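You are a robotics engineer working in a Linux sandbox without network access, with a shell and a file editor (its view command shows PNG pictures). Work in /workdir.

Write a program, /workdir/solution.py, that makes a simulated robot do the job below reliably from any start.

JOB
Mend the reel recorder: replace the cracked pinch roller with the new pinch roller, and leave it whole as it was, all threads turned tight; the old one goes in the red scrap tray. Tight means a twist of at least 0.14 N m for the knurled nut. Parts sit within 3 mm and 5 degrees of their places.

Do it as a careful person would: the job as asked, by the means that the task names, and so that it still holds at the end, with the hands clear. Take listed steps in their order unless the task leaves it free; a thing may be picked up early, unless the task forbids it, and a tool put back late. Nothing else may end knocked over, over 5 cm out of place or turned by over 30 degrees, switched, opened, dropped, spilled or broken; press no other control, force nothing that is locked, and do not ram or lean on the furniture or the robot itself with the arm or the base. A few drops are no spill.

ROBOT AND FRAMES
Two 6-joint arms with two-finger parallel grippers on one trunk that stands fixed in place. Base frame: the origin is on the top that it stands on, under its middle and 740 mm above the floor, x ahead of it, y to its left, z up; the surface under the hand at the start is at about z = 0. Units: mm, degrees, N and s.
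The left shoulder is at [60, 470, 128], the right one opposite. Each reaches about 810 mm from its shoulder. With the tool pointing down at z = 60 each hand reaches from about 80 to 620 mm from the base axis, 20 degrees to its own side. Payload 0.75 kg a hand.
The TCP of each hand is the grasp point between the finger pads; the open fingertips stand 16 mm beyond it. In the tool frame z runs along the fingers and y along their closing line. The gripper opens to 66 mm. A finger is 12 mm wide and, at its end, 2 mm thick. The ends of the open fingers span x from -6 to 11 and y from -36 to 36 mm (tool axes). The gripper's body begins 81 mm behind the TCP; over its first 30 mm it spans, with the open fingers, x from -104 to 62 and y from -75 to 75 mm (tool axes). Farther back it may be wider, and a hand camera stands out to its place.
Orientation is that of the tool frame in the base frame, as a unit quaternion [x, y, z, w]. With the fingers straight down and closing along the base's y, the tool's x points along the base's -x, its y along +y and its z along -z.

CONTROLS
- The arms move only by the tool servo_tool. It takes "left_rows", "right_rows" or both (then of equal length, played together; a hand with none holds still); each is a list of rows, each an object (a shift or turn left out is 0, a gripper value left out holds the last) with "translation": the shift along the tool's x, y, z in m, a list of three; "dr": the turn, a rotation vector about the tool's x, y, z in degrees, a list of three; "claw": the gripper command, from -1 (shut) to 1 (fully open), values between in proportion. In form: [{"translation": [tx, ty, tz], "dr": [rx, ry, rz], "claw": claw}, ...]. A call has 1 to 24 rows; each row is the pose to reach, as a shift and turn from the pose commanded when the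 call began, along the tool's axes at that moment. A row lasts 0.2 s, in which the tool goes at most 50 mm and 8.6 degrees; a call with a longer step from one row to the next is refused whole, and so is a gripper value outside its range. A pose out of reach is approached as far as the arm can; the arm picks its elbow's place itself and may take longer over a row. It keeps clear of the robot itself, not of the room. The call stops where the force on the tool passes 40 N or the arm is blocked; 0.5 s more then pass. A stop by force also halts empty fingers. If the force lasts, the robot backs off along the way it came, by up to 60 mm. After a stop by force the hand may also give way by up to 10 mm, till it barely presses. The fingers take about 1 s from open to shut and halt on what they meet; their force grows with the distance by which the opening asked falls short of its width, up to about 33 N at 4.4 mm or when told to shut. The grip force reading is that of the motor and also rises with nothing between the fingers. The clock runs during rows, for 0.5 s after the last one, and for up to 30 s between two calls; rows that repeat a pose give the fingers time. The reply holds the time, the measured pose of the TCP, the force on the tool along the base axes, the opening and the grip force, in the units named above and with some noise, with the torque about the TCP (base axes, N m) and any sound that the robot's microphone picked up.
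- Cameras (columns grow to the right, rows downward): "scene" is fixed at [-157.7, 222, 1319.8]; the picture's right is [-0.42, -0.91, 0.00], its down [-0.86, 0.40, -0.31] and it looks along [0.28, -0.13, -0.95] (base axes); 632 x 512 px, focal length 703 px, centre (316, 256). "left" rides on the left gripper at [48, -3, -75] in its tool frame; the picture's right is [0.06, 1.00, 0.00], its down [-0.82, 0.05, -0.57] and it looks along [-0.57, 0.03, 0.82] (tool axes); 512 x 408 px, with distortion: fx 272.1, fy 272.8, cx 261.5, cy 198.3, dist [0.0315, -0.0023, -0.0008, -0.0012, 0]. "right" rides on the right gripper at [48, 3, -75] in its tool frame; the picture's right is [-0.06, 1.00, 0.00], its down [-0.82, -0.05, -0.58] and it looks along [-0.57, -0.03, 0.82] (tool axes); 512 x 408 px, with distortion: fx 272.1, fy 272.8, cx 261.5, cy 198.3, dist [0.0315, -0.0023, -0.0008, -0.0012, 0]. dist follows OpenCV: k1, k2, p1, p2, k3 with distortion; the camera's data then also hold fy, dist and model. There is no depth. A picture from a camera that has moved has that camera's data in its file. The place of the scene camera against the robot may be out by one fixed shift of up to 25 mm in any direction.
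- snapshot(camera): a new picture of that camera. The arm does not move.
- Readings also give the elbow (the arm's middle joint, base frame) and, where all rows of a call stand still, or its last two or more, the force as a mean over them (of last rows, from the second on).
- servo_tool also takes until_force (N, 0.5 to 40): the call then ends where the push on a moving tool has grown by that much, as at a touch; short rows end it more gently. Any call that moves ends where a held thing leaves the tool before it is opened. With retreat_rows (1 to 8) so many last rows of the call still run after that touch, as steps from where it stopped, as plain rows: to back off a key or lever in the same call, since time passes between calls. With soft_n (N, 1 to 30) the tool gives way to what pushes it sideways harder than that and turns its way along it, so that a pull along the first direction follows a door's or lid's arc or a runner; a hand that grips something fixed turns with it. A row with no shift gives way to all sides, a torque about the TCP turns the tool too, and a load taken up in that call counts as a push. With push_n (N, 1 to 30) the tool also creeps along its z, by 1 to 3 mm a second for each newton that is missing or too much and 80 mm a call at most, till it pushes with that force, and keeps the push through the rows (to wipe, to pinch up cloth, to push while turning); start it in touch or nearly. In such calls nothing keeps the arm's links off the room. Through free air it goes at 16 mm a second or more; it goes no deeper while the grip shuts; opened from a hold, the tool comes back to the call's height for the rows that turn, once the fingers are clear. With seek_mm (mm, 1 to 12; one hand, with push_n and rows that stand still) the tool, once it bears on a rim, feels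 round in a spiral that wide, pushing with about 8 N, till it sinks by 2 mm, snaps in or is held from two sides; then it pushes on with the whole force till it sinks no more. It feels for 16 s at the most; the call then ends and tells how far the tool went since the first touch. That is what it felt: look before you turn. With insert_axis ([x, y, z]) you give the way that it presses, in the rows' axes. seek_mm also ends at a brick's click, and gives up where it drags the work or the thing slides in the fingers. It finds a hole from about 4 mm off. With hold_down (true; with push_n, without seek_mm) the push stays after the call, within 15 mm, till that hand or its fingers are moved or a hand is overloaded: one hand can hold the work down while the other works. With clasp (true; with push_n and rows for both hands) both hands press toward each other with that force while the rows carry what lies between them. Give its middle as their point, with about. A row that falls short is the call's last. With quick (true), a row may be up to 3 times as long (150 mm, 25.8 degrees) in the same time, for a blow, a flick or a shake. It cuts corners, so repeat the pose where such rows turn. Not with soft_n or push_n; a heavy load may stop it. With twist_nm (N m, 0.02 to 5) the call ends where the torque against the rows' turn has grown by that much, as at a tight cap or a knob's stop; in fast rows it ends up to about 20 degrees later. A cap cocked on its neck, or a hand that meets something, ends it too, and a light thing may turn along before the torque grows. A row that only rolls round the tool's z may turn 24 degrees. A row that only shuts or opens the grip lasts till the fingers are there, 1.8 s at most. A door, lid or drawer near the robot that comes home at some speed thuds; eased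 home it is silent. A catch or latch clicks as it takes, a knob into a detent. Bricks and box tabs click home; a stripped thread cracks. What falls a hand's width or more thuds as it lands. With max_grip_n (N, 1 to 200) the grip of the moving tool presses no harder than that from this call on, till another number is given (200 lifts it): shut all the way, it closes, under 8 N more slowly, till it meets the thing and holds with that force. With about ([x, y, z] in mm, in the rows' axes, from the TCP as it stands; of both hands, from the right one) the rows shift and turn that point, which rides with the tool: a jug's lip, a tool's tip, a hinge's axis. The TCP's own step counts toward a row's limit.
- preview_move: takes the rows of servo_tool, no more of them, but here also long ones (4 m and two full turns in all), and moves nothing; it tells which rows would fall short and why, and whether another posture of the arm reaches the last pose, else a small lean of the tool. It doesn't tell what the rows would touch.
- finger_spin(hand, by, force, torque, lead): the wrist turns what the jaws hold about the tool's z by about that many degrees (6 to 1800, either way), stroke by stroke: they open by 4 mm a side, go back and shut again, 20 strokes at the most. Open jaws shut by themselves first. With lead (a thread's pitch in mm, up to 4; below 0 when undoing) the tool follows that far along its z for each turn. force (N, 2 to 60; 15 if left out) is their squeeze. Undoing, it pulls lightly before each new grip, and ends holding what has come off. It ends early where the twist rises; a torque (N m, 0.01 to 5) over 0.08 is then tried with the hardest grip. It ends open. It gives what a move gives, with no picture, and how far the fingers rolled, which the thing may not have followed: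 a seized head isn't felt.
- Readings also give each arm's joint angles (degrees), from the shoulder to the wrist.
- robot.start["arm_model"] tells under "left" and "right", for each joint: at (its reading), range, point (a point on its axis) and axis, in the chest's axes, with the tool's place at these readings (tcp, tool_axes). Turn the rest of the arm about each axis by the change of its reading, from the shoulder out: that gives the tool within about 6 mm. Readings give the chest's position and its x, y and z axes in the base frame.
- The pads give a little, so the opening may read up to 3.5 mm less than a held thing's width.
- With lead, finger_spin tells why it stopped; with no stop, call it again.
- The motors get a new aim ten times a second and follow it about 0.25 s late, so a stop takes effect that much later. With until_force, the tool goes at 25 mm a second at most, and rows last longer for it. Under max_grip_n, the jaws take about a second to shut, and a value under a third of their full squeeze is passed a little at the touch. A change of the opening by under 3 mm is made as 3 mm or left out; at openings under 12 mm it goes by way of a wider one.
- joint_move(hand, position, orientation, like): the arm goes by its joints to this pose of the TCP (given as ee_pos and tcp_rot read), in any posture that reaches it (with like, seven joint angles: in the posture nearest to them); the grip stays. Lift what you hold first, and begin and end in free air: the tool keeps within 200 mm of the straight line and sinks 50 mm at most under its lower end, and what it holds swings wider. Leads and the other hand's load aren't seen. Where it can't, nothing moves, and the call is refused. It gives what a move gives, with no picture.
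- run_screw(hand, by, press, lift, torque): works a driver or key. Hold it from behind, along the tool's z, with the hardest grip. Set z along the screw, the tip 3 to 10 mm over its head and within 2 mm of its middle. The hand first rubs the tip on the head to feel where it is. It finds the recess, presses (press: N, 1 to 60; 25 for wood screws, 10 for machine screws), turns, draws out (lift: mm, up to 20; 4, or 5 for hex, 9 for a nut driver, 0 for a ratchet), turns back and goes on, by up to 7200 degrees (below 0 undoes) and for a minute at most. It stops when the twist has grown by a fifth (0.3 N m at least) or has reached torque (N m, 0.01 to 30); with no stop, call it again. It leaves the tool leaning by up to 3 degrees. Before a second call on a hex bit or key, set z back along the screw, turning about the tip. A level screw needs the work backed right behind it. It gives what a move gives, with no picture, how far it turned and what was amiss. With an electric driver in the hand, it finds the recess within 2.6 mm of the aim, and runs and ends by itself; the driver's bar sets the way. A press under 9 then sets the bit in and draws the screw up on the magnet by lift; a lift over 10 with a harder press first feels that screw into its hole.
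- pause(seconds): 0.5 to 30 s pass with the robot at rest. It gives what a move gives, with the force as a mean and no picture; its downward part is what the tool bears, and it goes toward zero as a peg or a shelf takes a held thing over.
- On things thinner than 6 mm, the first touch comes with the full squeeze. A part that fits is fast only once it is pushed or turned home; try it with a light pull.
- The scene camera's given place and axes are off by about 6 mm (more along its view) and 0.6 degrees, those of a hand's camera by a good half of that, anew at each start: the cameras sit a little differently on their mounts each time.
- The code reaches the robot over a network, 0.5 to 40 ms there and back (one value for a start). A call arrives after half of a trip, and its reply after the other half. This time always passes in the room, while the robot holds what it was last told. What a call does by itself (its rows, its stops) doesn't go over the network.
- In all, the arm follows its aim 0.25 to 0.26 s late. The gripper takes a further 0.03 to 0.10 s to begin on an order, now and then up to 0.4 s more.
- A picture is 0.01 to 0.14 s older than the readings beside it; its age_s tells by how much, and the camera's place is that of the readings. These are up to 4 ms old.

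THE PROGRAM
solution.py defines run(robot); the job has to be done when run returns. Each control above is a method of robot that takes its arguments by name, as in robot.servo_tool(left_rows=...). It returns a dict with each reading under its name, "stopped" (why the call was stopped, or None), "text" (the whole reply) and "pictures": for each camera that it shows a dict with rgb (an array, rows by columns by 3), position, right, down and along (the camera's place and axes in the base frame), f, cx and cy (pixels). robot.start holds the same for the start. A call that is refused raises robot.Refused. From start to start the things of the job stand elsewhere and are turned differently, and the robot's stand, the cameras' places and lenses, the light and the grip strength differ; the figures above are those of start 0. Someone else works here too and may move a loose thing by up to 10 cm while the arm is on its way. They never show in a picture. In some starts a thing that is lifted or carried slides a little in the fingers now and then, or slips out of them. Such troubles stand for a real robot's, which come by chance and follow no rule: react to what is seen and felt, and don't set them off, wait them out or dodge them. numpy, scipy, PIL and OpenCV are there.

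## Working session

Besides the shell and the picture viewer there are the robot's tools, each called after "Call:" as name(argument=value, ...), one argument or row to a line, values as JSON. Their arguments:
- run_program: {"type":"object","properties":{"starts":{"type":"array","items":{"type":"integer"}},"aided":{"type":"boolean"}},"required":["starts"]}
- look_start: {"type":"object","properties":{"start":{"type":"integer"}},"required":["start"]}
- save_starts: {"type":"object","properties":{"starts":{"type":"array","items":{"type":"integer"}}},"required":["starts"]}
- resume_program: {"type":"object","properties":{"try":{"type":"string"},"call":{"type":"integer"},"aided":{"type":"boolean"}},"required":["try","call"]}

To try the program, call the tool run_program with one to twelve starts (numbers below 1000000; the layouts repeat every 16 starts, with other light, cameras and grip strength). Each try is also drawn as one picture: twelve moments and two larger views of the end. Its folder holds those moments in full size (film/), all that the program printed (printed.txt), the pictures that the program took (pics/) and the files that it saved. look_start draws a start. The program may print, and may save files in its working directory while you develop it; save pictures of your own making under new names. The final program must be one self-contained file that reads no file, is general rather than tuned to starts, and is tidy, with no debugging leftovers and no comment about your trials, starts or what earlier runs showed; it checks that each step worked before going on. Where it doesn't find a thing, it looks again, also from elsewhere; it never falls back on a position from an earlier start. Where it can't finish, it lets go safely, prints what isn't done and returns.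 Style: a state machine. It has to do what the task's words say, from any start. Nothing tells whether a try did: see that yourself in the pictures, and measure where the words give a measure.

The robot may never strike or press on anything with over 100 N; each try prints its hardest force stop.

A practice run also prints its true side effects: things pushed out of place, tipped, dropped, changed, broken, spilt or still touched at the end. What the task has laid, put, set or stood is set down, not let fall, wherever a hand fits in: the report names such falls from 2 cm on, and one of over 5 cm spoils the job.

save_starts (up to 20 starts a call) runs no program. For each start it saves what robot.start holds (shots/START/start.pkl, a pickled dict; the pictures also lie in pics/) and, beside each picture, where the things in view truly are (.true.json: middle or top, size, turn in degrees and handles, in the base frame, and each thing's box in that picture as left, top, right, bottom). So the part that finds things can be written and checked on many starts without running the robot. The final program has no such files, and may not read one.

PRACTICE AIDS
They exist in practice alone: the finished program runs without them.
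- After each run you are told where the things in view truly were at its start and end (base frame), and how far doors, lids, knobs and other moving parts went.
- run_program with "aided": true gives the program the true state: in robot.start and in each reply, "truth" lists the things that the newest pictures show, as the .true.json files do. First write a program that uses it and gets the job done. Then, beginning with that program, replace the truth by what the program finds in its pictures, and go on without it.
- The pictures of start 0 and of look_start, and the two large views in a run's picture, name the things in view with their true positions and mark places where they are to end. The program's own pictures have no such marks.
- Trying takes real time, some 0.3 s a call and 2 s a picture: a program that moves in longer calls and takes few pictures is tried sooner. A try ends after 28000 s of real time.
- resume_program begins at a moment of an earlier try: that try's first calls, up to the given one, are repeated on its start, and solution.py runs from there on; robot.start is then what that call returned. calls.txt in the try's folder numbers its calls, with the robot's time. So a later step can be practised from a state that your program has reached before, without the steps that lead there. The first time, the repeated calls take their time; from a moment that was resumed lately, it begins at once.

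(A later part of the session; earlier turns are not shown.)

```bash
cd /workdir/dev; cat src/40_arm.py src/50_bench.py
```

```text
# ---------------------------------------------------------------- the arms

JOINTS = [0, 1, 3, 4, 5, 6]


class Chain:
    """Kinematics of one arm in the base frame; angles in degrees."""

    def __init__(self, model, chest):
        self.at = np.array(model["at"])[JOINTS]
        self.axes = unit(np.array(model["axis"])[JOINTS] @ chest[:3, :3].T)
        self.points = carry(chest, np.array(model["point"])[JOINTS])
        self.tool = chest @ frame(model["tcp"], Rotation.from_matrix(np.array(model["tool_axes"]).T).as_matrix())

    def forward(self, angles):
        """The tool's pose, and its shift and turn for one degree of each joint."""
        pose, axes, points = np.eye(4), [], []
        for axis, point, angle in zip(self.axes, self.points, angles - self.at):
            axes.append(pose[:3, :3] @ axis)
            points.append(carry(pose, point))
            swing = turn(axis * angle)
            pose = pose @ frame(point - swing @ point, swing)
        pose = pose @ self.tool
        return pose, np.vstack([np.radians(np.cross(axes, pose[:3, 3] - points)).T, np.transpose(axes)])

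    def solve(self, pose, angles):
        for _ in range(40):
            here, slopes = self.forward(angles)
            step = np.linalg.lstsq(slopes, step_between(here, pose), rcond=None)[0]
            size = np.abs(step).max()
            angles = angles + step * min(1, 15 / max(size, 1e-9))
            if size < 1e-3:
                return angles
        raise Trouble("a pose is out of reach")


class Friction:
    """Each joint rests off its command by its sag and by a dead band; both are refined as the arm moves."""

    def __init__(self):
        self.state = np.zeros((6, 2))
        self.spread = np.array([np.diag([doubt, doubt]) ** 2 for doubt in (0.04, 0.15, 0.1, 0.06, 0.06, 0.05)])

    def lead(self, lever, directions):
        """Degrees by which commands must lead the joints, with the hand `lever` mm out from the shoulder."""
        sag = np.array([0, 0.35 - 0.0036 * lever, -0.5, 0.05, 0.06, 0]) + self.state[:, 0]
        band = np.array([0.17, 0.3 + 0.0019 * lever, 0.48, 0.2, 0.21, 0.19]) + self.state[:, 1]
        return sag + directions * band

    def learn(self, directions, misses):
        for j in np.flatnonzero(directions):
            row = np.array([1.0, directions[j]])
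            self.spread[j] += np.diag([0.02, 0.01]) ** 2
            gain = self.spread[j] @ row / (row @ self.spread[j] @ row + 0.25 ** 2)
            self.state[j] += gain * np.clip(misses[j], -0.6, 0.6)
            self.spread[j] -= np.outer(gain, row @ self.spread[j])


class Arm:
    """One arm. Its camera keeps a Kalman filter of how its readings map to the recorder's frame."""

    OFFSETS, MOUNT, STAND, LOCAL = slice(0, 6), slice(6, 12), slice(12, 16), slice(16, 22)
    STAND_SPREAD = np.array([20.0, 20.0, 3.0, 2.0])
    LOCAL_SPREAD = np.array([0.5, 0.5, 0.5, 0.12, 0.12, 0.12])
    HAND_LENGTH, FULL_STRETCH = 199.7, 596.0
    STIFFNESS = np.array([0.9, 5.7, 4.9, 0.22, 0.8, 0.22])  # N m a degree

    def __init__(self, robot, side, recorder):
        self.robot, self.side, self.recorder = robot, side, recorder
        self.sign = 1 if side == "right" else -1
        self.headings = 90 + 30 * self.sign + np.arange(-90, 91, 15)
        self.heard = ""
        start = robot.start
        self.chain = Chain(start["arm_model"][side], frame(start["chest position"], np.array(start["chest axes"]).T))
        self.friction = Friction()
        self.read(start)
        self.command = self.reading
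        self.mount = inverse(self.reading) @ View(start["pictures"][side]).reported
        self.errors = np.zeros(22)
        self.doubt = np.diag(np.r_[1.2, 0.6, 0.6, 2.5, 2.5, 2.5, [4.0] * 3, [0.3] * 3,
                                   self.STAND_SPREAD, self.LOCAL_SPREAD] ** 2)
        self.stand = np.eye(4)
        self.last_look = self.reading
        self.knows_fingers = self.knows_recorder = self.parked = False
        self.part = None

    # --- readings

    def read(self, reply):
        side = self.side
        self.reading = frame(reply[side + "_ee_pos"], Rotation.from_quat(reply[side + "_tcp_rot"]).as_matrix())
        self.angles = self.chain.solve(self.reading, np.array(reply[side + "_joint angles"])[JOINTS])
        self.opening = reply[side + "_opening"]
        self.twist = -self.reading[:3, 2] @ reply[side + "_wrist_torque"]
        self.heard += " ".join(line for line in reply["text"].splitlines() if line.startswith("heard"))
        self.reply = reply

    def recorder_pose(self, errors=None):
        x, y, z, yaw = (self.errors if errors is None else errors)[self.STAND]
        return nudged(self.stand, np.array([x, y, z, 0, 0, yaw]))

    def tool(self, errors=None):
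        """The tool's true pose in the recorder's frame."""
        errors = self.errors if errors is None else errors
        in_base = self.chain.forward(self.angles + errors[self.OFFSETS])[0]
        return nudged(inverse(self.recorder_pose(errors)) @ in_base, errors[self.LOCAL])

    def camera(self, errors=None):
        errors = self.errors if errors is None else errors
        return self.tool(errors) @ nudged(self.mount, errors[self.MOUNT])

    def heading(self, pose):
        """The heading of a tool pose, counted so that the wrist stays within its range."""
        middle = self.headings.mean()
        return middle + wrapped(yaw_of(pose) + 180 - middle)

    def angles_for(self, pose, near):
        offsets = self.errors[self.OFFSETS]
        return self.chain.solve(self.recorder_pose() @ nudged(pose, -self.errors[self.LOCAL]), near + offsets) - offsets

    def from_shoulder(self, pose):
        """The way from the shoulder to the wrist for a tool pose."""
        shoulder = carry(inverse(self.recorder_pose()), self.chain.points[1])
        return pose[:3, 3] - self.HAND_LENGTH * pose[:3, 2] - shoulder

    def stretch(self, pose):
        """The share of its reach that the arm needs for a pose."""
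        return np.linalg.norm(self.from_shoulder(pose)) / self.FULL_STRETCH

    def shortfall(self, place, headroom=4):
        """The share of its reach that the arm lacks to bring its fingertips to a place and somewhat over it."""
        return max(self.stretch(tips_at(np.add(place, (0, 0, headroom)), 0)) - 1, 0)

    def within_reach(self, pose):
        """The pose, drawn level toward the shoulder as far as is needed."""
        way = self.from_shoulder(pose)
        excess = np.hypot(*way[:2]) - np.sqrt(self.FULL_STRETCH ** 2 - way[2] ** 2)
        return nudged(pose, np.r_[-max(excess, 0) * unit(way[:2]), 0, 0, 0, 0])

    def underside(self, opening=None):
        """Points, in tool axes, under the hand and what it holds."""
        points = hand_points(self.opening if opening is None else opening)
        return np.vstack([points, carry(self.part.held, self.part.foot)]) if self.part else points

    # --- seeing

    def expect_recorder(self, stand):
        """Starts afresh from a rough pose of the recorder in the base frame."""
        self.stand, self.errors[self.STAND] = stand, 0
        self.doubt[self.STAND, :], self.doubt[:, self.STAND] = 0, 0
        self.doubt[self.STAND, self.STAND] = np.diag(self.STAND_SPREAD ** 2)

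    def allow_for_sliding(self, distance):
        """The recorder stands loose on its board, so any touch may have shifted it."""
        self.doubt[self.STAND, self.STAND] += np.diag([distance, distance, 0, 0.4 * distance]) ** 2

    def absorb(self, slopes, fit, step):
        """Kalman update from a fit whose prior was the filter's own prediction."""
        prior = slopes @ self.doubt @ slopes.T
        gain = self.doubt @ slopes.T @ np.linalg.inv(prior)
        self.errors = self.errors + gain @ step
        self.doubt = self.doubt - gain @ (prior - fit.covariance) @ gain.T

    def find_fingers(self, view):
        """Fixes the camera's mount against the open fingers, which it sees as dark shapes."""
        edges = finger_edges(FULL_OPENING)
        level = np.log(view.grey + 10)

        def trace(x):
            return view.trace(edges, nudged(self.mount, x))

        def contrast(x):
            pixels, normals = trace(x)
            outside, inside = (map_coordinates(level, (pixels + k * normals).T[::-1], order=1) for k in (4, -4))
            return np.mean(np.minimum(outside - inside, 1.0) - 0.5 * inside)

        shifts = np.arange(-12, 12.1, 1.5)
        start = max((np.array([x, y, z, 0, 0, 0]) for x in shifts for y in shifts for z in shifts[::2]), key=contrast)
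        prior = self.errors[self.MOUNT]
        fit = Fit(view, trace, lambda x, pixels: view.shows(pixels), prior, self.doubt[self.MOUNT, self.MOUNT],
                  (6, 4, 3, 2), start=start)
        if fit.share > 0.6:
            self.absorb(np.eye(22)[self.MOUNT], fit, fit.x - prior)
            self.knows_fingers = True

    def look(self):
        """A picture from this hand, posed in the recorder's frame; view.located tells whether that was seen."""
        view = View(self.robot.snapshot(camera=self.side)["pictures"][self.side])
        if not self.knows_fingers and self.opening > FULL_OPENING - 1:
            self.find_fingers(view)
        mount = nudged(self.mount, self.errors[self.MOUNT])
        view.fingers = view.blind = view.shadow(finger_bodies(self.opening), 3, mount)
        if self.part:
            view.blind = view.fingers | view.shadow([carry(self.part.held, self.part.body)], 5, mount)

        moved = step_between(self.last_look, self.reading)
        kept = 0.97 * np.exp(-np.linalg.norm(moved[:3]) / 120 - np.linalg.norm(moved[3:]) / 60)
        self.last_look = self.reading
        self.errors[self.LOCAL] *= kept
        self.doubt[self.LOCAL, :] *= kept
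        self.doubt[:, self.LOCAL] *= kept
        self.doubt[self.LOCAL, self.LOCAL] += (1 - kept ** 2) * np.diag(self.LOCAL_SPREAD ** 2)

        view.pose = self.camera()
        slopes = jacobian(lambda errors: step_between(view.pose, self.camera(errors)), self.errors)
        spread = slopes @ self.doubt @ slopes.T
        if np.sqrt(spread[0, 0] + spread[1, 1]) > 6:
            places = self.recorder.search(view, (0, 0), (70, 70), range(-12, 13, 2))
            fits = [self.recorder.fit_camera(view, spread, (12, 9, 6, 4, 3, 2, 2),
                                             step_between(view.pose, inverse(place) @ view.pose)) for place in places]
        else:
            fits = [self.recorder.fit_camera(view, spread, (4, 3, 2))]
            if fits[0].share < 0.6:
                fits.append(self.recorder.fit_camera(view, spread, (14, 10, 7, 4, 3, 2)))
        view.fit = fit = max(fits, key=lambda fit: fit.count)
        view.located = fit.count >= 30 and fit.share >= 0.5
        if view.located:
            self.absorb(slopes, fit, fit.x)
            view.pose = nudged(view.pose, fit.x)
            self.errors[self.LOCAL] += step_between(self.tool(), view.pose @ inverse(self.camera()) @ self.tool())
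        view.tool = self.tool()
        return view

    # --- moving

    def aim(self, angles, directions=0):
        """The pose to command, as the readings count it, for the joints to stop at these angles."""
        pose = self.chain.forward(angles)[0]
        lever = apart(pose[:3, 3], self.chain.points[1])
        return self.chain.forward(angles + self.friction.lead(lever, directions))[0]

    def resume_command(self):
        """Sets the command outright to one that holds the arm where it is, as is needed after any stop."""
        pose = self.aim(self.angles)
        try:
            self.read(self.robot.joint_move(hand=self.side, position=pose[:3, 3].tolist(),
                                            orientation=Rotation.from_matrix(pose[:3, :3]).as_quat().tolist(),
                                            like=list(self.reply[self.side + "_joint angles"])))
            self.command = pose
        except self.robot.Refused:
            self.command = self.reading

    def send(self, poses, opening=None, may_stop=False, **options):
        """Plays commanded poses; tells whether they ran to their end."""
        steps, last = [], self.command
        for pose in poses:
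            step = step_between(last, pose)
            parts = int(max(np.linalg.norm(step[:3]) / 48, np.hypot(*step[3:5]) / 5, abs(step[5]) / 6.5)) + 1
            steps += [pose] if options.get("rolling") else [nudged(last, step * (k + 1) / parts) for k in range(parts)]
            last = pose
        options.pop("rolling", None)
        for first in range(0, len(steps), 24):
            chunk = steps[first:first + 24]
            rows = [{"translation": (step[:3, 3] / 1000).tolist(), "dr": turn_of(step[:3, :3]).tolist()}
                    for step in inverse(self.command) @ np.array(chunk)]
            if opening is not None:
                rows[0]["claw"] = float(np.clip(2 * opening / FULL_OPENING - 1, -1, 1))
            self.read(self.robot.servo_tool(**{self.side + "_rows": rows}, **options))
            self.command, reason = chunk[-1], self.reply["stopped"]
            if reason:
                self.resume_command()
                if not may_stop:
                    raise Trouble(f"the {self.side} arm was stopped ({reason})")
                return False
        return True

    def follow(self, path, free=True):
        """Runs through joint angles, each command leading its joint by the dead band."""
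        turned_at = previous = self.angles
        directions, poses = np.zeros(6), []
        for angles in path:
            moving = np.abs(angles - previous) > 0.02
            turning = moving & (np.sign(angles - previous) != directions)
            turned_at = np.where(turning, previous, turned_at)
            directions = np.where(moving, np.sign(angles - previous), directions)
            previous = np.where(moving, angles, previous)
            poses.append(self.aim(angles, directions))
        self.send(poses + poses[-1:])
        if free:
            self.friction.learn(directions * (np.abs(path[-1] - turned_at) > 0.8), path[-1] - self.angles)

    def run_through(self, poses, free=True):
        """Passes poses of the recorder's frame, five a second; free=False where the hand may touch something."""
        path = [self.angles]
        for pose in poses:
            path.append(self.angles_for(self.within_reach(pose), path[-1]))
        self.follow(path[1:], free)

    def move(self, goal, speed=120.0, free=True):
        """A straight, eased move; speed in mm/s."""
        start = self.tool()
        step = step_between(start, goal)
        count = int(max(np.linalg.norm(step[:3]) / (0.2 * speed), np.linalg.norm(step[3:]) / 4.4)) + 1
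        shares = np.linspace(0, 1, count + 1)[1:]
        self.run_through([nudged(start, step * (share + 0.15 * np.sin(np.pi * share))) for share in shares], free)

    def settle(self, goal, across=0.5, along=1.0, lean=0.7, tries=12):
        """Works the fingertips to within `across` and `along` (mm) and `lean` (degrees) of a pose."""
        tip = frame((0, 0, FINGERTIP))
        for attempt in range(tries + 1):
            tolerance = np.array([across, across, along, lean, lean, 1.5 * lean]) * (1 + 0.06 * attempt)
            miss = step_between(self.tool() @ tip, goal @ tip) / tolerance
            if max(np.hypot(*miss[:2]), abs(miss[2]), np.hypot(*miss[3:5]), abs(miss[5])) < 1:
                return True
            if attempt == tries:
                return False
            pose, slopes = self.chain.forward(self.angles + self.errors[self.OFFSETS])
            slopes[:3] += np.cross(np.radians(slopes[3:].T), pose[:3, 2] * FINGERTIP).T
            slopes = np.kron(np.eye(2), self.recorder_pose()[:3, :3].T) @ slopes / tolerance[:, None]
            for joints in ([0], [3], [4], [5], [3, 4], [0, 4], [0, 2, 4], [0, 1, 4], [0, 3, 4, 5], [0, 2, 3, 4, 5], range(6)):
                step = np.zeros(6)
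                step[joints] = np.linalg.lstsq(slopes[:, joints], miss, rcond=None)[0]
                left = miss - slopes @ step
                if max(2 * np.hypot(*left[:2]), *np.abs(left[2:])) < 0.7:
                    break
            self.follow([self.angles + step * share for share in (0.6, 1.0)], free=False)

    def press(self, force, hold=2, may_stop=False):
        """Commands the soft joints so far beyond where they are that the hand pushes straight down with that force."""
        give = -force * np.degrees(self.chain.forward(self.angles)[1][2]) / 1000 / self.STIFFNESS
        goal = self.aim(self.angles + give, np.clip(give / 0.2, -1, 1))
        halfway = nudged(self.command, step_between(self.command, goal) / 2)
        return self.send([halfway] + [goal] * hold, may_stop=may_stop)

    def relax(self):
        self.press(0, hold=1)

    def roll(self, degrees, depth=0.0, hold=1, **options):
        """Rolls the wrist alone, clockwise from above, while the command goes `depth` further down."""
        count = int(abs(degrees) / 18.1) + 1
        shares = np.r_[np.linspace(0, 1, count + 1)[1:], np.ones(hold)]
        poses = [self.command @ frame((0, 0, depth * share), turn([0, 0, degrees * share])) for share in shares]
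        return self.send(poses, rolling=True, **options)

    def set_opening(self, opening, force=200):
        self.send([self.command], opening=opening, max_grip_n=force)


# ---------------------------------------------------------------- the bench

class Bench:
    """Everything on the table, as a map of heights."""

    def __init__(self):
        self.recorder = Recorder()
        self.cover = Cover()
        self.nut = Disc("knurled nut", 12.2, 3.2, 11.0, 2.0, 200, NUT_SEAT, boss=1.9)
        self.washer = Disc("dust washer", 10.5, 3.2, 8.0, 1.8, 20, WASHER_SEAT)
        self.cracked = CrackedRoller("cracked pinch roller", 12.0, 6.0, 13.0, 2.5, 22, ROLLER_SEAT)
        self.new = NewRoller("new pinch roller", 12.0, 6.0, 13.0, 2.5, 22, ROLLER_SEAT)
        self.parts = [self.cover, self.nut, self.washer, self.cracked, self.new]
        # The search for these two begins in the middle of the board's free ends.
        self.new.pose, self.new.mounted, self.new.known = frame((-215, -20, BOARD_TOP)), False, False
        self.tray = Tray((215, -20, 0))

    def update_recorder(self):
        self.recorder.covered = self.cover.mounted
        tops = [part.place[2] + part.height for part in self.parts[1:] if part.mounted]
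        self.recorder.stack_top = max(tops, default=ROLLER_SEAT)

    def blocks(self, without=None):
        blocks = [(np.eye(4), block) for block in [BOARD_BLOCK] + RECORDER_BLOCKS]
        blocks += [(self.tray.pose, block) for block in TRAY_BLOCKS if self.tray.known]
        return blocks + [(part.pose, part.block) for part in self.parts
                         if part is not without and not part.holder and (part.known or part.mounted)]

    def heights(self, points, margin=0.0, without=None):
        """The top of what stands at, or within `margin` of, each point."""
        points, tops = np.asarray(points, float)[..., :2], 0.0
        for pose, (x, y, half_x, half_y, rounding, top) in self.blocks(without):
            local = (points - pose[:2, 3]) @ pose[:2, :2] - (x, y)
            outside = np.linalg.norm(np.maximum(np.abs(local) - (half_x, half_y), 0), axis=-1)
            tops = np.maximum(tops, (outside <= rounding + margin) * (pose[2, 3] + top))
        return tops

    def surface(self, place, part):
        return float(self.heights(place, 0, part))

    def levels(self, part):
        """The heights on which a part may lie."""
        return [BOARD_TOP, 0.0, DECK_TOP, TRAY_FLOOR, PLATE_TOP, REEL_TOP]

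    def taken(self, place, part):
        """Whether another part is known to be at this very place."""
        return any(other is not part and other.known and not other.holder and apart(place, other.place) < 8
                   and abs(place[2] - other.place[2]) < 5 and isinstance(other, Disc) == isinstance(part, Disc)
                   for other in self.parts)

    def gap(self, pose, underside, margin, without=None):
        """The least height of a hand's underside over what is beneath it."""
        points = carry(pose, underside)
        return np.min(points[:, 2] - self.heights(points, margin, without))

    def way_in(self, arm, part):
        """Heading and opening with which the fingers best get round a loose part."""
        if part is self.cover:
            return part.usual_heading(arm) + yaw_of(part.pose), FULL_OPENING
        if part.mounted:
            return arm.headings[0] if part is self.nut else part.usual_heading(arm), part.width + 16
        pole = inverse(arm.recorder_pose())[:2, 3]
        ways = []
        for opening, price in ((part.width + 16, 0), (part.width + 7, 3)):
            underside = hand_points(opening)
            for heading in arm.headings:
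                pose = part.grasp(heading)
                room = max([margin for margin in (0, 2, 4, 7, 10) if self.gap(pose, underside, margin, part) > 0], default=-9)
                if np.linalg.norm(carry(pose, underside)[:, :2] - pole, axis=1).min() > 35:
                    ways.append((room - price - abs(heading - part.usual_heading(arm)) / 200, heading, opening))
        if not ways or max(ways)[0] < -5:
            raise Trouble(f"the fingers cannot get at the {part.name}")
        return max(ways)[1:]

    def free_spot(self, part, arms, wish):
        """The place nearest to `wish` where a part can lie flat, with room round it for open fingers."""
        footprint = part.foot[:, :2]
        underside = hand_points(min(part.width + 21, FULL_OPENING))
        spots = [(x, y) for x in range(-280, 281, 10) for y in range(-80, 121, 10) if apart((x, y), wish) < 160]
        for margin in (12, 6, 3):
            for spot in sorted(spots, key=lambda spot: apart(spot, wish)):
                place = np.array([*spot, self.surface(spot, part)])
                pose = tips_at(place + [0, 0, part.grip_level], part.usual_heading(arms[0]))
                if (place[2] in (BOARD_TOP, DECK_TOP) and not any(arm.shortfall(place, 50) for arm in arms)
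                        and np.all(self.heights(footprint * 1.15 + spot, 0, part) == place[2])
                        and np.all(self.heights(footprint + spot, margin, part) == place[2])
                        and self.gap(pose, underside, margin, part) > 0):
                    return place
        raise Trouble(f"there is no free place for the {part.name}")
```

```bash
cd /workdir/dev; cat src/60_hands.py src/70_job.py
```

```text
# ---------------------------------------------------------------- handling the parts

class Hands:
    """What the two arms can do with the parts. One arm works at a time while the other is parked."""

    def __init__(self, robot, bench):
        self.bench = bench
        self.arms = [Arm(robot, side, bench.recorder) for side in ("right", "left")]

    # --- getting about

    def travel(self, goal):
        """Carries the hand to a pose, clear of everything on the bench but no higher than that takes."""
        arm = self.arm
        start, goal = arm.tool(), arm.within_reach(goal)
        swing = np.r_[np.zeros(5), arm.heading(goal) - arm.heading(start)]
        step = step_between(nudged(start, swing), goal)
        shares = np.linspace(0, 1, int(max(np.linalg.norm(step[:3]) / 24, abs(swing[5]) / 5.5)) + 2)
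        poses = [nudged(nudged(start, swing * share), step * share) for share in shares]
        underside, clearance = arm.underside(), 15 if arm.part else 25
        levels = np.array([pose[2, 3] for pose in poses])
        needed = levels + clearance - [self.bench.gap(pose, underside, 20) for pose in poses]
        run_up = np.maximum(np.abs(shares[:, None] - shares) * np.hypot(*step[:2]) - 24, 0)
        lifts = np.maximum(np.max(needed - run_up, axis=1) - levels, 0)
        if lifts[0] > 3:
            arm.move(raised(start, lifts[0]), 80)
        arm.run_through([raised(pose, lift) for pose, lift in zip(poses[1:], lifts[1:])])
        if lifts[-1] > 1:
            arm.move(goal, 60)

    def over_board(self):
        return tips_at((150 * self.arm.sign, -10, 170), self.arm.headings.mean())

    def park(self):
        arm = self.arm
        if arm.tool()[2, 3] < 180:
            self.travel(self.over_board())
        self.travel(inverse(arm.recorder_pose()) @ hand_down((270, -370 * arm.sign, 270), 30 * arm.sign))
        arm.parked = True

    def use(self, arm):
        if arm is not self.arm and not self.arm.parked:
            self.park()
        self.arm, was_parked, arm.parked = arm, arm.parked, False
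        if not arm.knows_recorder:
            self.calibrate()
        elif was_parked:
            self.travel(self.over_board())
            self.look()

    # --- looking

    def look(self, at_recorder=False):
        self.bench.update_recorder()
        view = self.arm.look()
        if at_recorder and not view.located:
            self.arm.knows_recorder = False
            raise Trouble("the recorder is not where it was")
        return view

    def calibrate(self):
        """Looks at the recorder in several postures, which tells the errors of this arm's joints apart."""
        arm, located = self.arm, []
        for x, y, z, swing in ((60, -10, 234, 90), (50, -50, 194, 45), (20, -60, 174, 0), (40, -43, 164, 90)):
            self.travel(tips_at((x * arm.sign, y, z), 90 + swing * arm.sign))
            located.append(self.look().located)
        arm.knows_recorder = sum(located) >= 3
        if not arm.knows_recorder:
            raise Trouble(f"the {arm.side} camera does not find the recorder")

    def search(self, thing):
        """Looks for a thing from one place after another, the nearest to where it was last first."""
        last = thing.pose[:2, 3].copy()
        pole = inverse(self.arm.recorder_pose())[:2, 3]
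        spots = [last] + [(x, y) for x in range(-330, 331, 110) for y in range(-140, 101, 80)]
        spots = [(x, min(y, 100)) for x, y in spots if apart((x, y - 30), pole) > 130]
        for spot in sorted(spots, key=lambda spot: apart(spot, last))[:20]:
            viewpoint = tips_at((spot[0], spot[1] - 30, 150), 90)
            self.use(min(self.arms, key=lambda arm: arm.stretch(viewpoint) - 0.3 * (arm is self.arm)))
            self.travel(viewpoint)
            if thing.find(self.look(), self.bench, spot, 130):
                return
        raise Trouble(f"the {thing.name} is not to be found")

    def finds(self, thing, within):
        """Looks at a thing afresh and tells whether it is still within so many mm of where it was."""
        before = thing.pose[:2, 3].copy()
        view = self.look(at_recorder=apart(before, POST) < 30)
        return thing.find(view, self.bench, before, 120) and apart(thing.pose[:2, 3], before) < within

    # --- taking

    def reach_for(self, part):
        """Brings the open fingers round a part, looking at each stage; False if it is not where it was."""
        arm = self.arm
        heading, opening = self.bench.way_in(arm, part)
        over = float(self.bench.heights(part.place, 8)) - part.place[2] - part.grip_level
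        arm.set_opening(opening)
        self.travel(part.grasp(heading, over + 40))
        if not self.finds(part, 20):
            return False
        for rise, speed, across in ((over + 8, 60, 1.5), (0, 35, 0.6)):
            arm.move(part.grasp(heading, rise), speed, free=rise > 0)
            arm.settle(part.grasp(heading, rise), across, 1.5 * across, 1.2 * across)
            if not self.finds(part, 4):
                return False
        return arm.settle(part.grasp(heading), 1.0, 1.2, 1.0, tries=6)

    def grip(self, part, squeeze):
        arm = self.arm
        arm.set_opening(0, squeeze)
        part.take_into(arm)
        if not part.fills(arm.opening):
            raise Trouble(f"the fingers did not get hold of the {part.name}")

    def pull(self, forces):
        """Pulls the held part up with one force after another; tells whether it came."""
        arm, start = self.arm, self.arm.tool()[2, 3]
        for force in forces:
            arm.press(-force, hold=3)
            if arm.tool()[2, 3] > start + 3.5:
                arm.part.mounted = False
                return True
        return False

    def regrip_nut(self, heading, squeeze):
        """Lets go of the nut on its post, rolls the wrist to a heading and takes the nut again."""
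        arm, nut = self.arm, self.bench.nut
        if arm.part:
            self.let_go()
        arm.roll(arm.heading(arm.tool()) - heading)
        if self.finds(nut, np.inf) and not nut.mounted:
            raise Trouble("the nut has fallen off its post")
        arm.settle(nut.grasp(heading), 0.8, 1.3, 1.2)
        self.grip(nut, squeeze)
        arm.relax()

    def unscrew(self):
        """Turns the nut back, half a turn at a stroke, until it comes with a light pull."""
        arm, nut = self.arm, self.bench.nut
        for _ in range(30):
            arm.roll(-np.ptp(arm.headings), -PITCH / 2)
            if nut.place[2] > THREAD_START - 2 and self.pull([4, 4]):
                return True
            self.regrip_nut(arm.headings[0], nut.squeeze)
        return False

    def pick_up(self, part):
        """Grips a part, frees it if it is mounted, and lifts it; puts it back if it slides down in the fingers."""
        arm = self.arm
        self.grip(part, part.squeeze)
        if part.mounted:
            arm.relax()
            came = self.unscrew() if part is self.bench.nut else self.pull([5, 5, 9, 13, 17, 21, 25, 29])
            self.after_touching()
            if not came:
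                raise Trouble(f"the {part.name} does not come off")
            clear = (*part.pose[:2, 3], part.clear_level)
            arm.move(part.hand_for(clear, arm.heading(arm.tool())), 35, free=False)
            self.check_hold()
        else:
            place = part.place
            arm.move(raised(arm.tool(), 15), 40, free=False)
            self.check_hold()
            if part.overlap < 0.6 * (part.height - part.grip_level):
                self.stand_on(place, arm.heading(arm.tool()))

    def check_hold(self):
        """Measures how the part sits in the fingers, as it may have slid."""
        part = self.arm.part
        view = self.look()
        if not part.fills(self.arm.opening):
            raise Trouble(f"the {part.name} has slipped out of the fingers")
        fit = part.fit_in_hand(view)
        if fit.good:
            part.held = inverse(view.tool) @ fit.pose

    def take(self, part, goal):
        """Gets a part into a hand whose fingertips can reach `goal`, passing it across the deck if need be."""
        for _ in range(10):
            if not part.holder:
                if not part.known:
                    self.search(part)
                self.use(min(self.arms, key=lambda arm: (arm.shortfall(part.place, 25), arm.shortfall(goal),
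                                                         arm is not self.arm)))
                if self.reach_for(part):
                    self.pick_up(part)
            elif self.arm.shortfall(goal) == min(arm.shortfall(goal) for arm in self.arms):
                return
            else:
                both = sorted(self.arms, key=lambda arm: arm is not self.arm)
                self.set_down(self.bench.free_spot(part, both, (85 * self.arm.sign, -55)))
        raise Trouble(f"the {part.name} cannot be picked up")

    # --- putting

    def after_touching(self):
        for arm in self.arms:
            arm.allow_for_sliding(1.0)

    def let_go(self):
        arm, part = self.arm, self.arm.part
        arm.relax()
        part.leave_hand()
        arm.set_opening(min(part.width + 14, FULL_OPENING))

    def lower(self, place, heading):
        """Lowers the held part straight onto a seat, wiggling it where it catches; tells whether it got there."""
        arm, part = self.arm, self.arm.part
        drop = part.place[2] - place[2] + 1
        for level in np.linspace(part.place[2], place[2] - 1, int(drop / 9) + 2)[1:]:
            centre = np.array([*place[:2], level])
            arm.move(part.hand_for(centre, heading), 20, free=False)
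            for _ in range(3):
                if part.place[2] > level + 1.9:
                    arm.run_through([part.hand_for(centre + (x, y, 0), heading + swing) for x, y, swing in part.WIGGLE],
                                    free=False)
            if part.place[2] > level + 3.2:
                return False
        return True

    def stand_on(self, place, heading):
        """Stands the held part on the flat place just under it, and looks where it has come to rest."""
        arm, part = self.arm, self.arm.part
        just_over = part.hand_for(np.add(place, (0, 0, 5)), heading)
        arm.move(just_over, 40, free=False)
        arm.settle(just_over, 2.0, 1.5, 1.2)
        arm.move(part.hand_for(np.add(place, (0, 0, -1)), heading), 20, free=False)
        self.let_go()
        arm.move(raised(arm.tool(), part.height + 12), 60, free=False)
        self.finds(part, 10)

    def set_down(self, place):
        heading = self.arm.part.usual_heading(self.arm)
        self.travel(self.arm.part.hand_for(np.add(place, (0, 0, 22)), heading))
        self.check_hold()
        self.stand_on(place, heading)

    def put_aside(self, part, across, back):
        """Lays a part on the board, on the side of the arm that takes it."""
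        self.take(part, part.over_seat)
        self.set_down(self.bench.free_spot(part, [self.arm], (across * self.arm.sign, back)))

    def bring_home(self, part, rest, heading):
        """Lines the held part up over its seat and lowers it until its foot is at the level `rest`."""
        arm = self.arm
        self.travel(part.hand_for((*part.seat[:2], part.clear_level), heading))
        for _ in range(4):
            for across in (1.2, 0.4):
                self.check_hold()
                just_over = part.hand_for((*part.seat[:2], part.entry_level + 3), heading)
                arm.move(just_over, 40)
                arm.settle(just_over, across, 1.2, 1.5 * across)
            arrived = self.lower((*part.seat[:2], rest), heading)
            self.after_touching()
            self.check_hold()
            if arrived and apart(part.place, part.seat) < 2 and part.place[2] < rest + 1.8:
                part.mounted = True
                return
            arm.move(part.hand_for((*part.seat[:2], part.clear_level), heading), 35, free=False)
        raise Trouble(f"the {part.name} does not go onto its seat")

    def leave_on_seat(self):
        """Lets go of a part and draws the hand up; it counts as seated only once it has been seen so."""
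        part = self.arm.part
        self.let_go()
        self.arm.move(raised(self.arm.tool(), part.clear_level - part.seat[2]), 50, free=False)
        part.known = False
        if not self.finds(part, np.inf):
            self.search(part)

# ---------------------------------------------------------------- the job

class State(Enum):
    SURVEY = "find the recorder, the new roller and the scrap tray"
    REMOVE_COVER = "take off the head cover"
    REMOVE_NUT = "unscrew the knurled nut"
    REMOVE_WASHER = "lift off the dust washer"
    SCRAP_ROLLER = "put the cracked roller in the scrap tray"
    FIT_ROLLER = "fit the new roller"
    FIT_WASHER = "put the dust washer back"
    START_NUT = "put the knurled nut back"
    TIGHTEN_NUT = "turn the knurled nut tight"
    FIT_COVER = "snap the head cover home"
    CHECK = "check that the cracked roller lies in the tray"
    DONE = "withdraw"


class Job:
    """The state machine. Each step works from the bench as it is found, so it can be repeated after a mishap."""

    PATIENCE = 5
    TIGHT, LEAST_TIGHT = 0.24, 0.18  # N m over the twist of free running

    def __init__(self, robot):
        self.robot = robot
        self.bench = Bench()
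        self.hands = Hands(robot, self.bench)
        self.state = State.SURVEY
        self.failures = Counter()

    def run(self):
        while self.state is not State.DONE:
            try:
                self.state = getattr(self, self.state.name.lower())()
            except (Trouble, self.robot.Refused) as trouble:
                print(f"Trouble in the step '{self.state.value}': {trouble}.")
                self.failures[self.state] += 1
                self.attempt(self.recover)
                if self.failures[self.state] >= self.PATIENCE:
                    break
        self.withdraw()

    def attempt(self, action):
        try:
            action()
        except (Trouble, self.robot.Refused) as trouble:
            print(f"Further trouble: {trouble}.")

    # --- the steps

    def survey(self):
        bench, hands = self.bench, self.hands
        stand = bench.recorder.find_from_afar(View(self.robot.start["pictures"]["scene"]))
        if stand is None:
            raise Trouble("the recorder is not to be found")
        for arm in hands.arms:
            arm.expect_recorder(stand)
            arm.resume_command()
        hands.use(hands.arms[1])
        hands.search(bench.new)
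        hands.use(hands.arms[0])
        hands.search(bench.tray)
        return State.REMOVE_COVER

    def remove_cover(self):
        self.hands.put_aside(self.bench.cover, 225, 100)
        return State.REMOVE_NUT

    def remove_nut(self):
        self.hands.put_aside(self.bench.nut, 190, 35)
        return State.REMOVE_WASHER

    def remove_washer(self):
        self.hands.put_aside(self.bench.washer, 250, 35)
        return State.SCRAP_ROLLER

    def scrap_roller(self):
        hands, tray, roller = self.hands, self.bench.tray, self.bench.cracked
        for _ in range(4):
            if not tray.known:
                hands.search(tray)
            hands.take(roller, tray.middle + [0, 0, 15])
            hands.travel(roller.hand_for(tray.middle + [0, 0, 50], 90))
            if hands.finds(tray, 12):
                hands.set_down(tray.middle)
                if roller.known and tray.holds(roller):
                    return State.CHECK if self.bench.cover.mounted else State.FIT_ROLLER
        raise Trouble("the cracked roller is not in the tray")

    def fit_disc(self, part):
        self.hands.take(part, part.over_seat)
        self.hands.bring_home(part, part.seat[2], 90)
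        self.hands.leave_on_seat()
        if not part.seated:
            raise Trouble(f"the {part.name} is not down on its seat")

    def fit_roller(self):
        self.fit_disc(self.bench.new)
        return State.FIT_WASHER

    def fit_washer(self):
        self.fit_disc(self.bench.washer)
        return State.START_NUT

    def start_nut(self):
        """Gives the nut its first half turn; the fingers keep hold until a light pull shows that it has caught."""
        hands, nut = self.hands, self.bench.nut
        for _ in range(4):
            hands.take(nut, nut.over_seat)
            arm = hands.arm
            hands.bring_home(nut, THREAD_START, arm.headings[-1])
            arm.press(2)
            arm.roll(np.ptp(arm.headings), PITCH / 2, twist_nm=0.12, may_stop=True)
            if not hands.pull([4, 4]):
                return State.TIGHTEN_NUT
        raise Trouble("the nut does not catch on its thread")

    def tighten_nut(self):
        hands, nut = self.hands, self.bench.nut
        if not nut.holder:
            hands.search(nut)
            if not nut.mounted or not hands.reach_for(nut):
                return State.START_NUT
        arm, running, bindings = hands.arm, [0.06], 0
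        for _ in range(30):
            hands.regrip_nut(arm.headings[-1], 22)
            if arm.roll(np.ptp(arm.headings), PITCH / 2, twist_nm=0.12, may_stop=True):
                running.append(arm.twist)
                continue
            hands.regrip_nut(arm.headings.mean(), nut.squeeze)
            if nut.place[2] > NUT_SEAT + 1.5:
                bindings += 1
                if bindings == 3:
                    self.state = State.START_NUT
                    raise Trouble("the nut binds before it is down")
            elif self.wrench(np.median(running)) >= self.LEAST_TIGHT:
                hands.after_touching()
                hands.leave_on_seat()
                if nut.seated:
                    return State.FIT_COVER
                break
        raise Trouble("the nut does not come tight on its seat")

    def wrench(self, friction):
        """Turns the nut on in small steps; gives the greatest twist reached, net of the wrist's friction."""
        arm, twists = self.hands.arm, []
        while len(twists) < 14 and max(twists, default=0) < self.TIGHT:
            arm.roll(1.5, hold=2)
            twists.append(arm.twist - friction)
        return max(twists)

    def fit_cover(self):
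        hands, cover = self.hands, self.bench.cover
        hands.take(cover, cover.over_seat)
        arm = hands.arm
        hands.bring_home(cover, cover.seat[2] + 1, cover.usual_heading(arm))

        def snapped():
            return arm.heard.rfind("snap") > arm.heard.rfind("pop")

        for force in range(4, 37, 4):
            if snapped() or not arm.press(force, hold=3, may_stop=True):
                break
        hands.after_touching()
        hands.leave_on_seat()
        if not (snapped() and cover.seated):
            raise Trouble("the head cover has not snapped home")
        return State.CHECK

    def check(self):
        tray, roller = self.bench.tray, self.bench.cracked
        self.hands.search(tray)
        self.hands.search(roller)
        return State.DONE if tray.holds(roller) else State.SCRAP_ROLLER

    # --- mishaps and the end

    def recover(self):
        """Frees the hand of a part that is lost or fast on the recorder, and draws it up."""
        hands, arm = self.hands, self.hands.arm
        part = arm.part
        if part and (part.mounted or not part.fills(arm.opening)):
            hands.let_go()
            part.known = False
        hands.after_touching()
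        arm.move(raised(arm.tool(), np.clip(165 - arm.tool()[2, 3], 0, 150)), 50, free=False)

    def withdraw(self):
        hands = self.hands
        if hands.arm.part:
            self.attempt(lambda: hands.put_aside(hands.arm.part, 200, 40))
        self.attempt(hands.park)
        left = [state.value for state in list(State)[list(State).index(self.state):-1]]
        print("Not done: " + "; ".join(left) + "." if left else "The recorder is mended.")


def run(robot):
    Job(robot).run()
```

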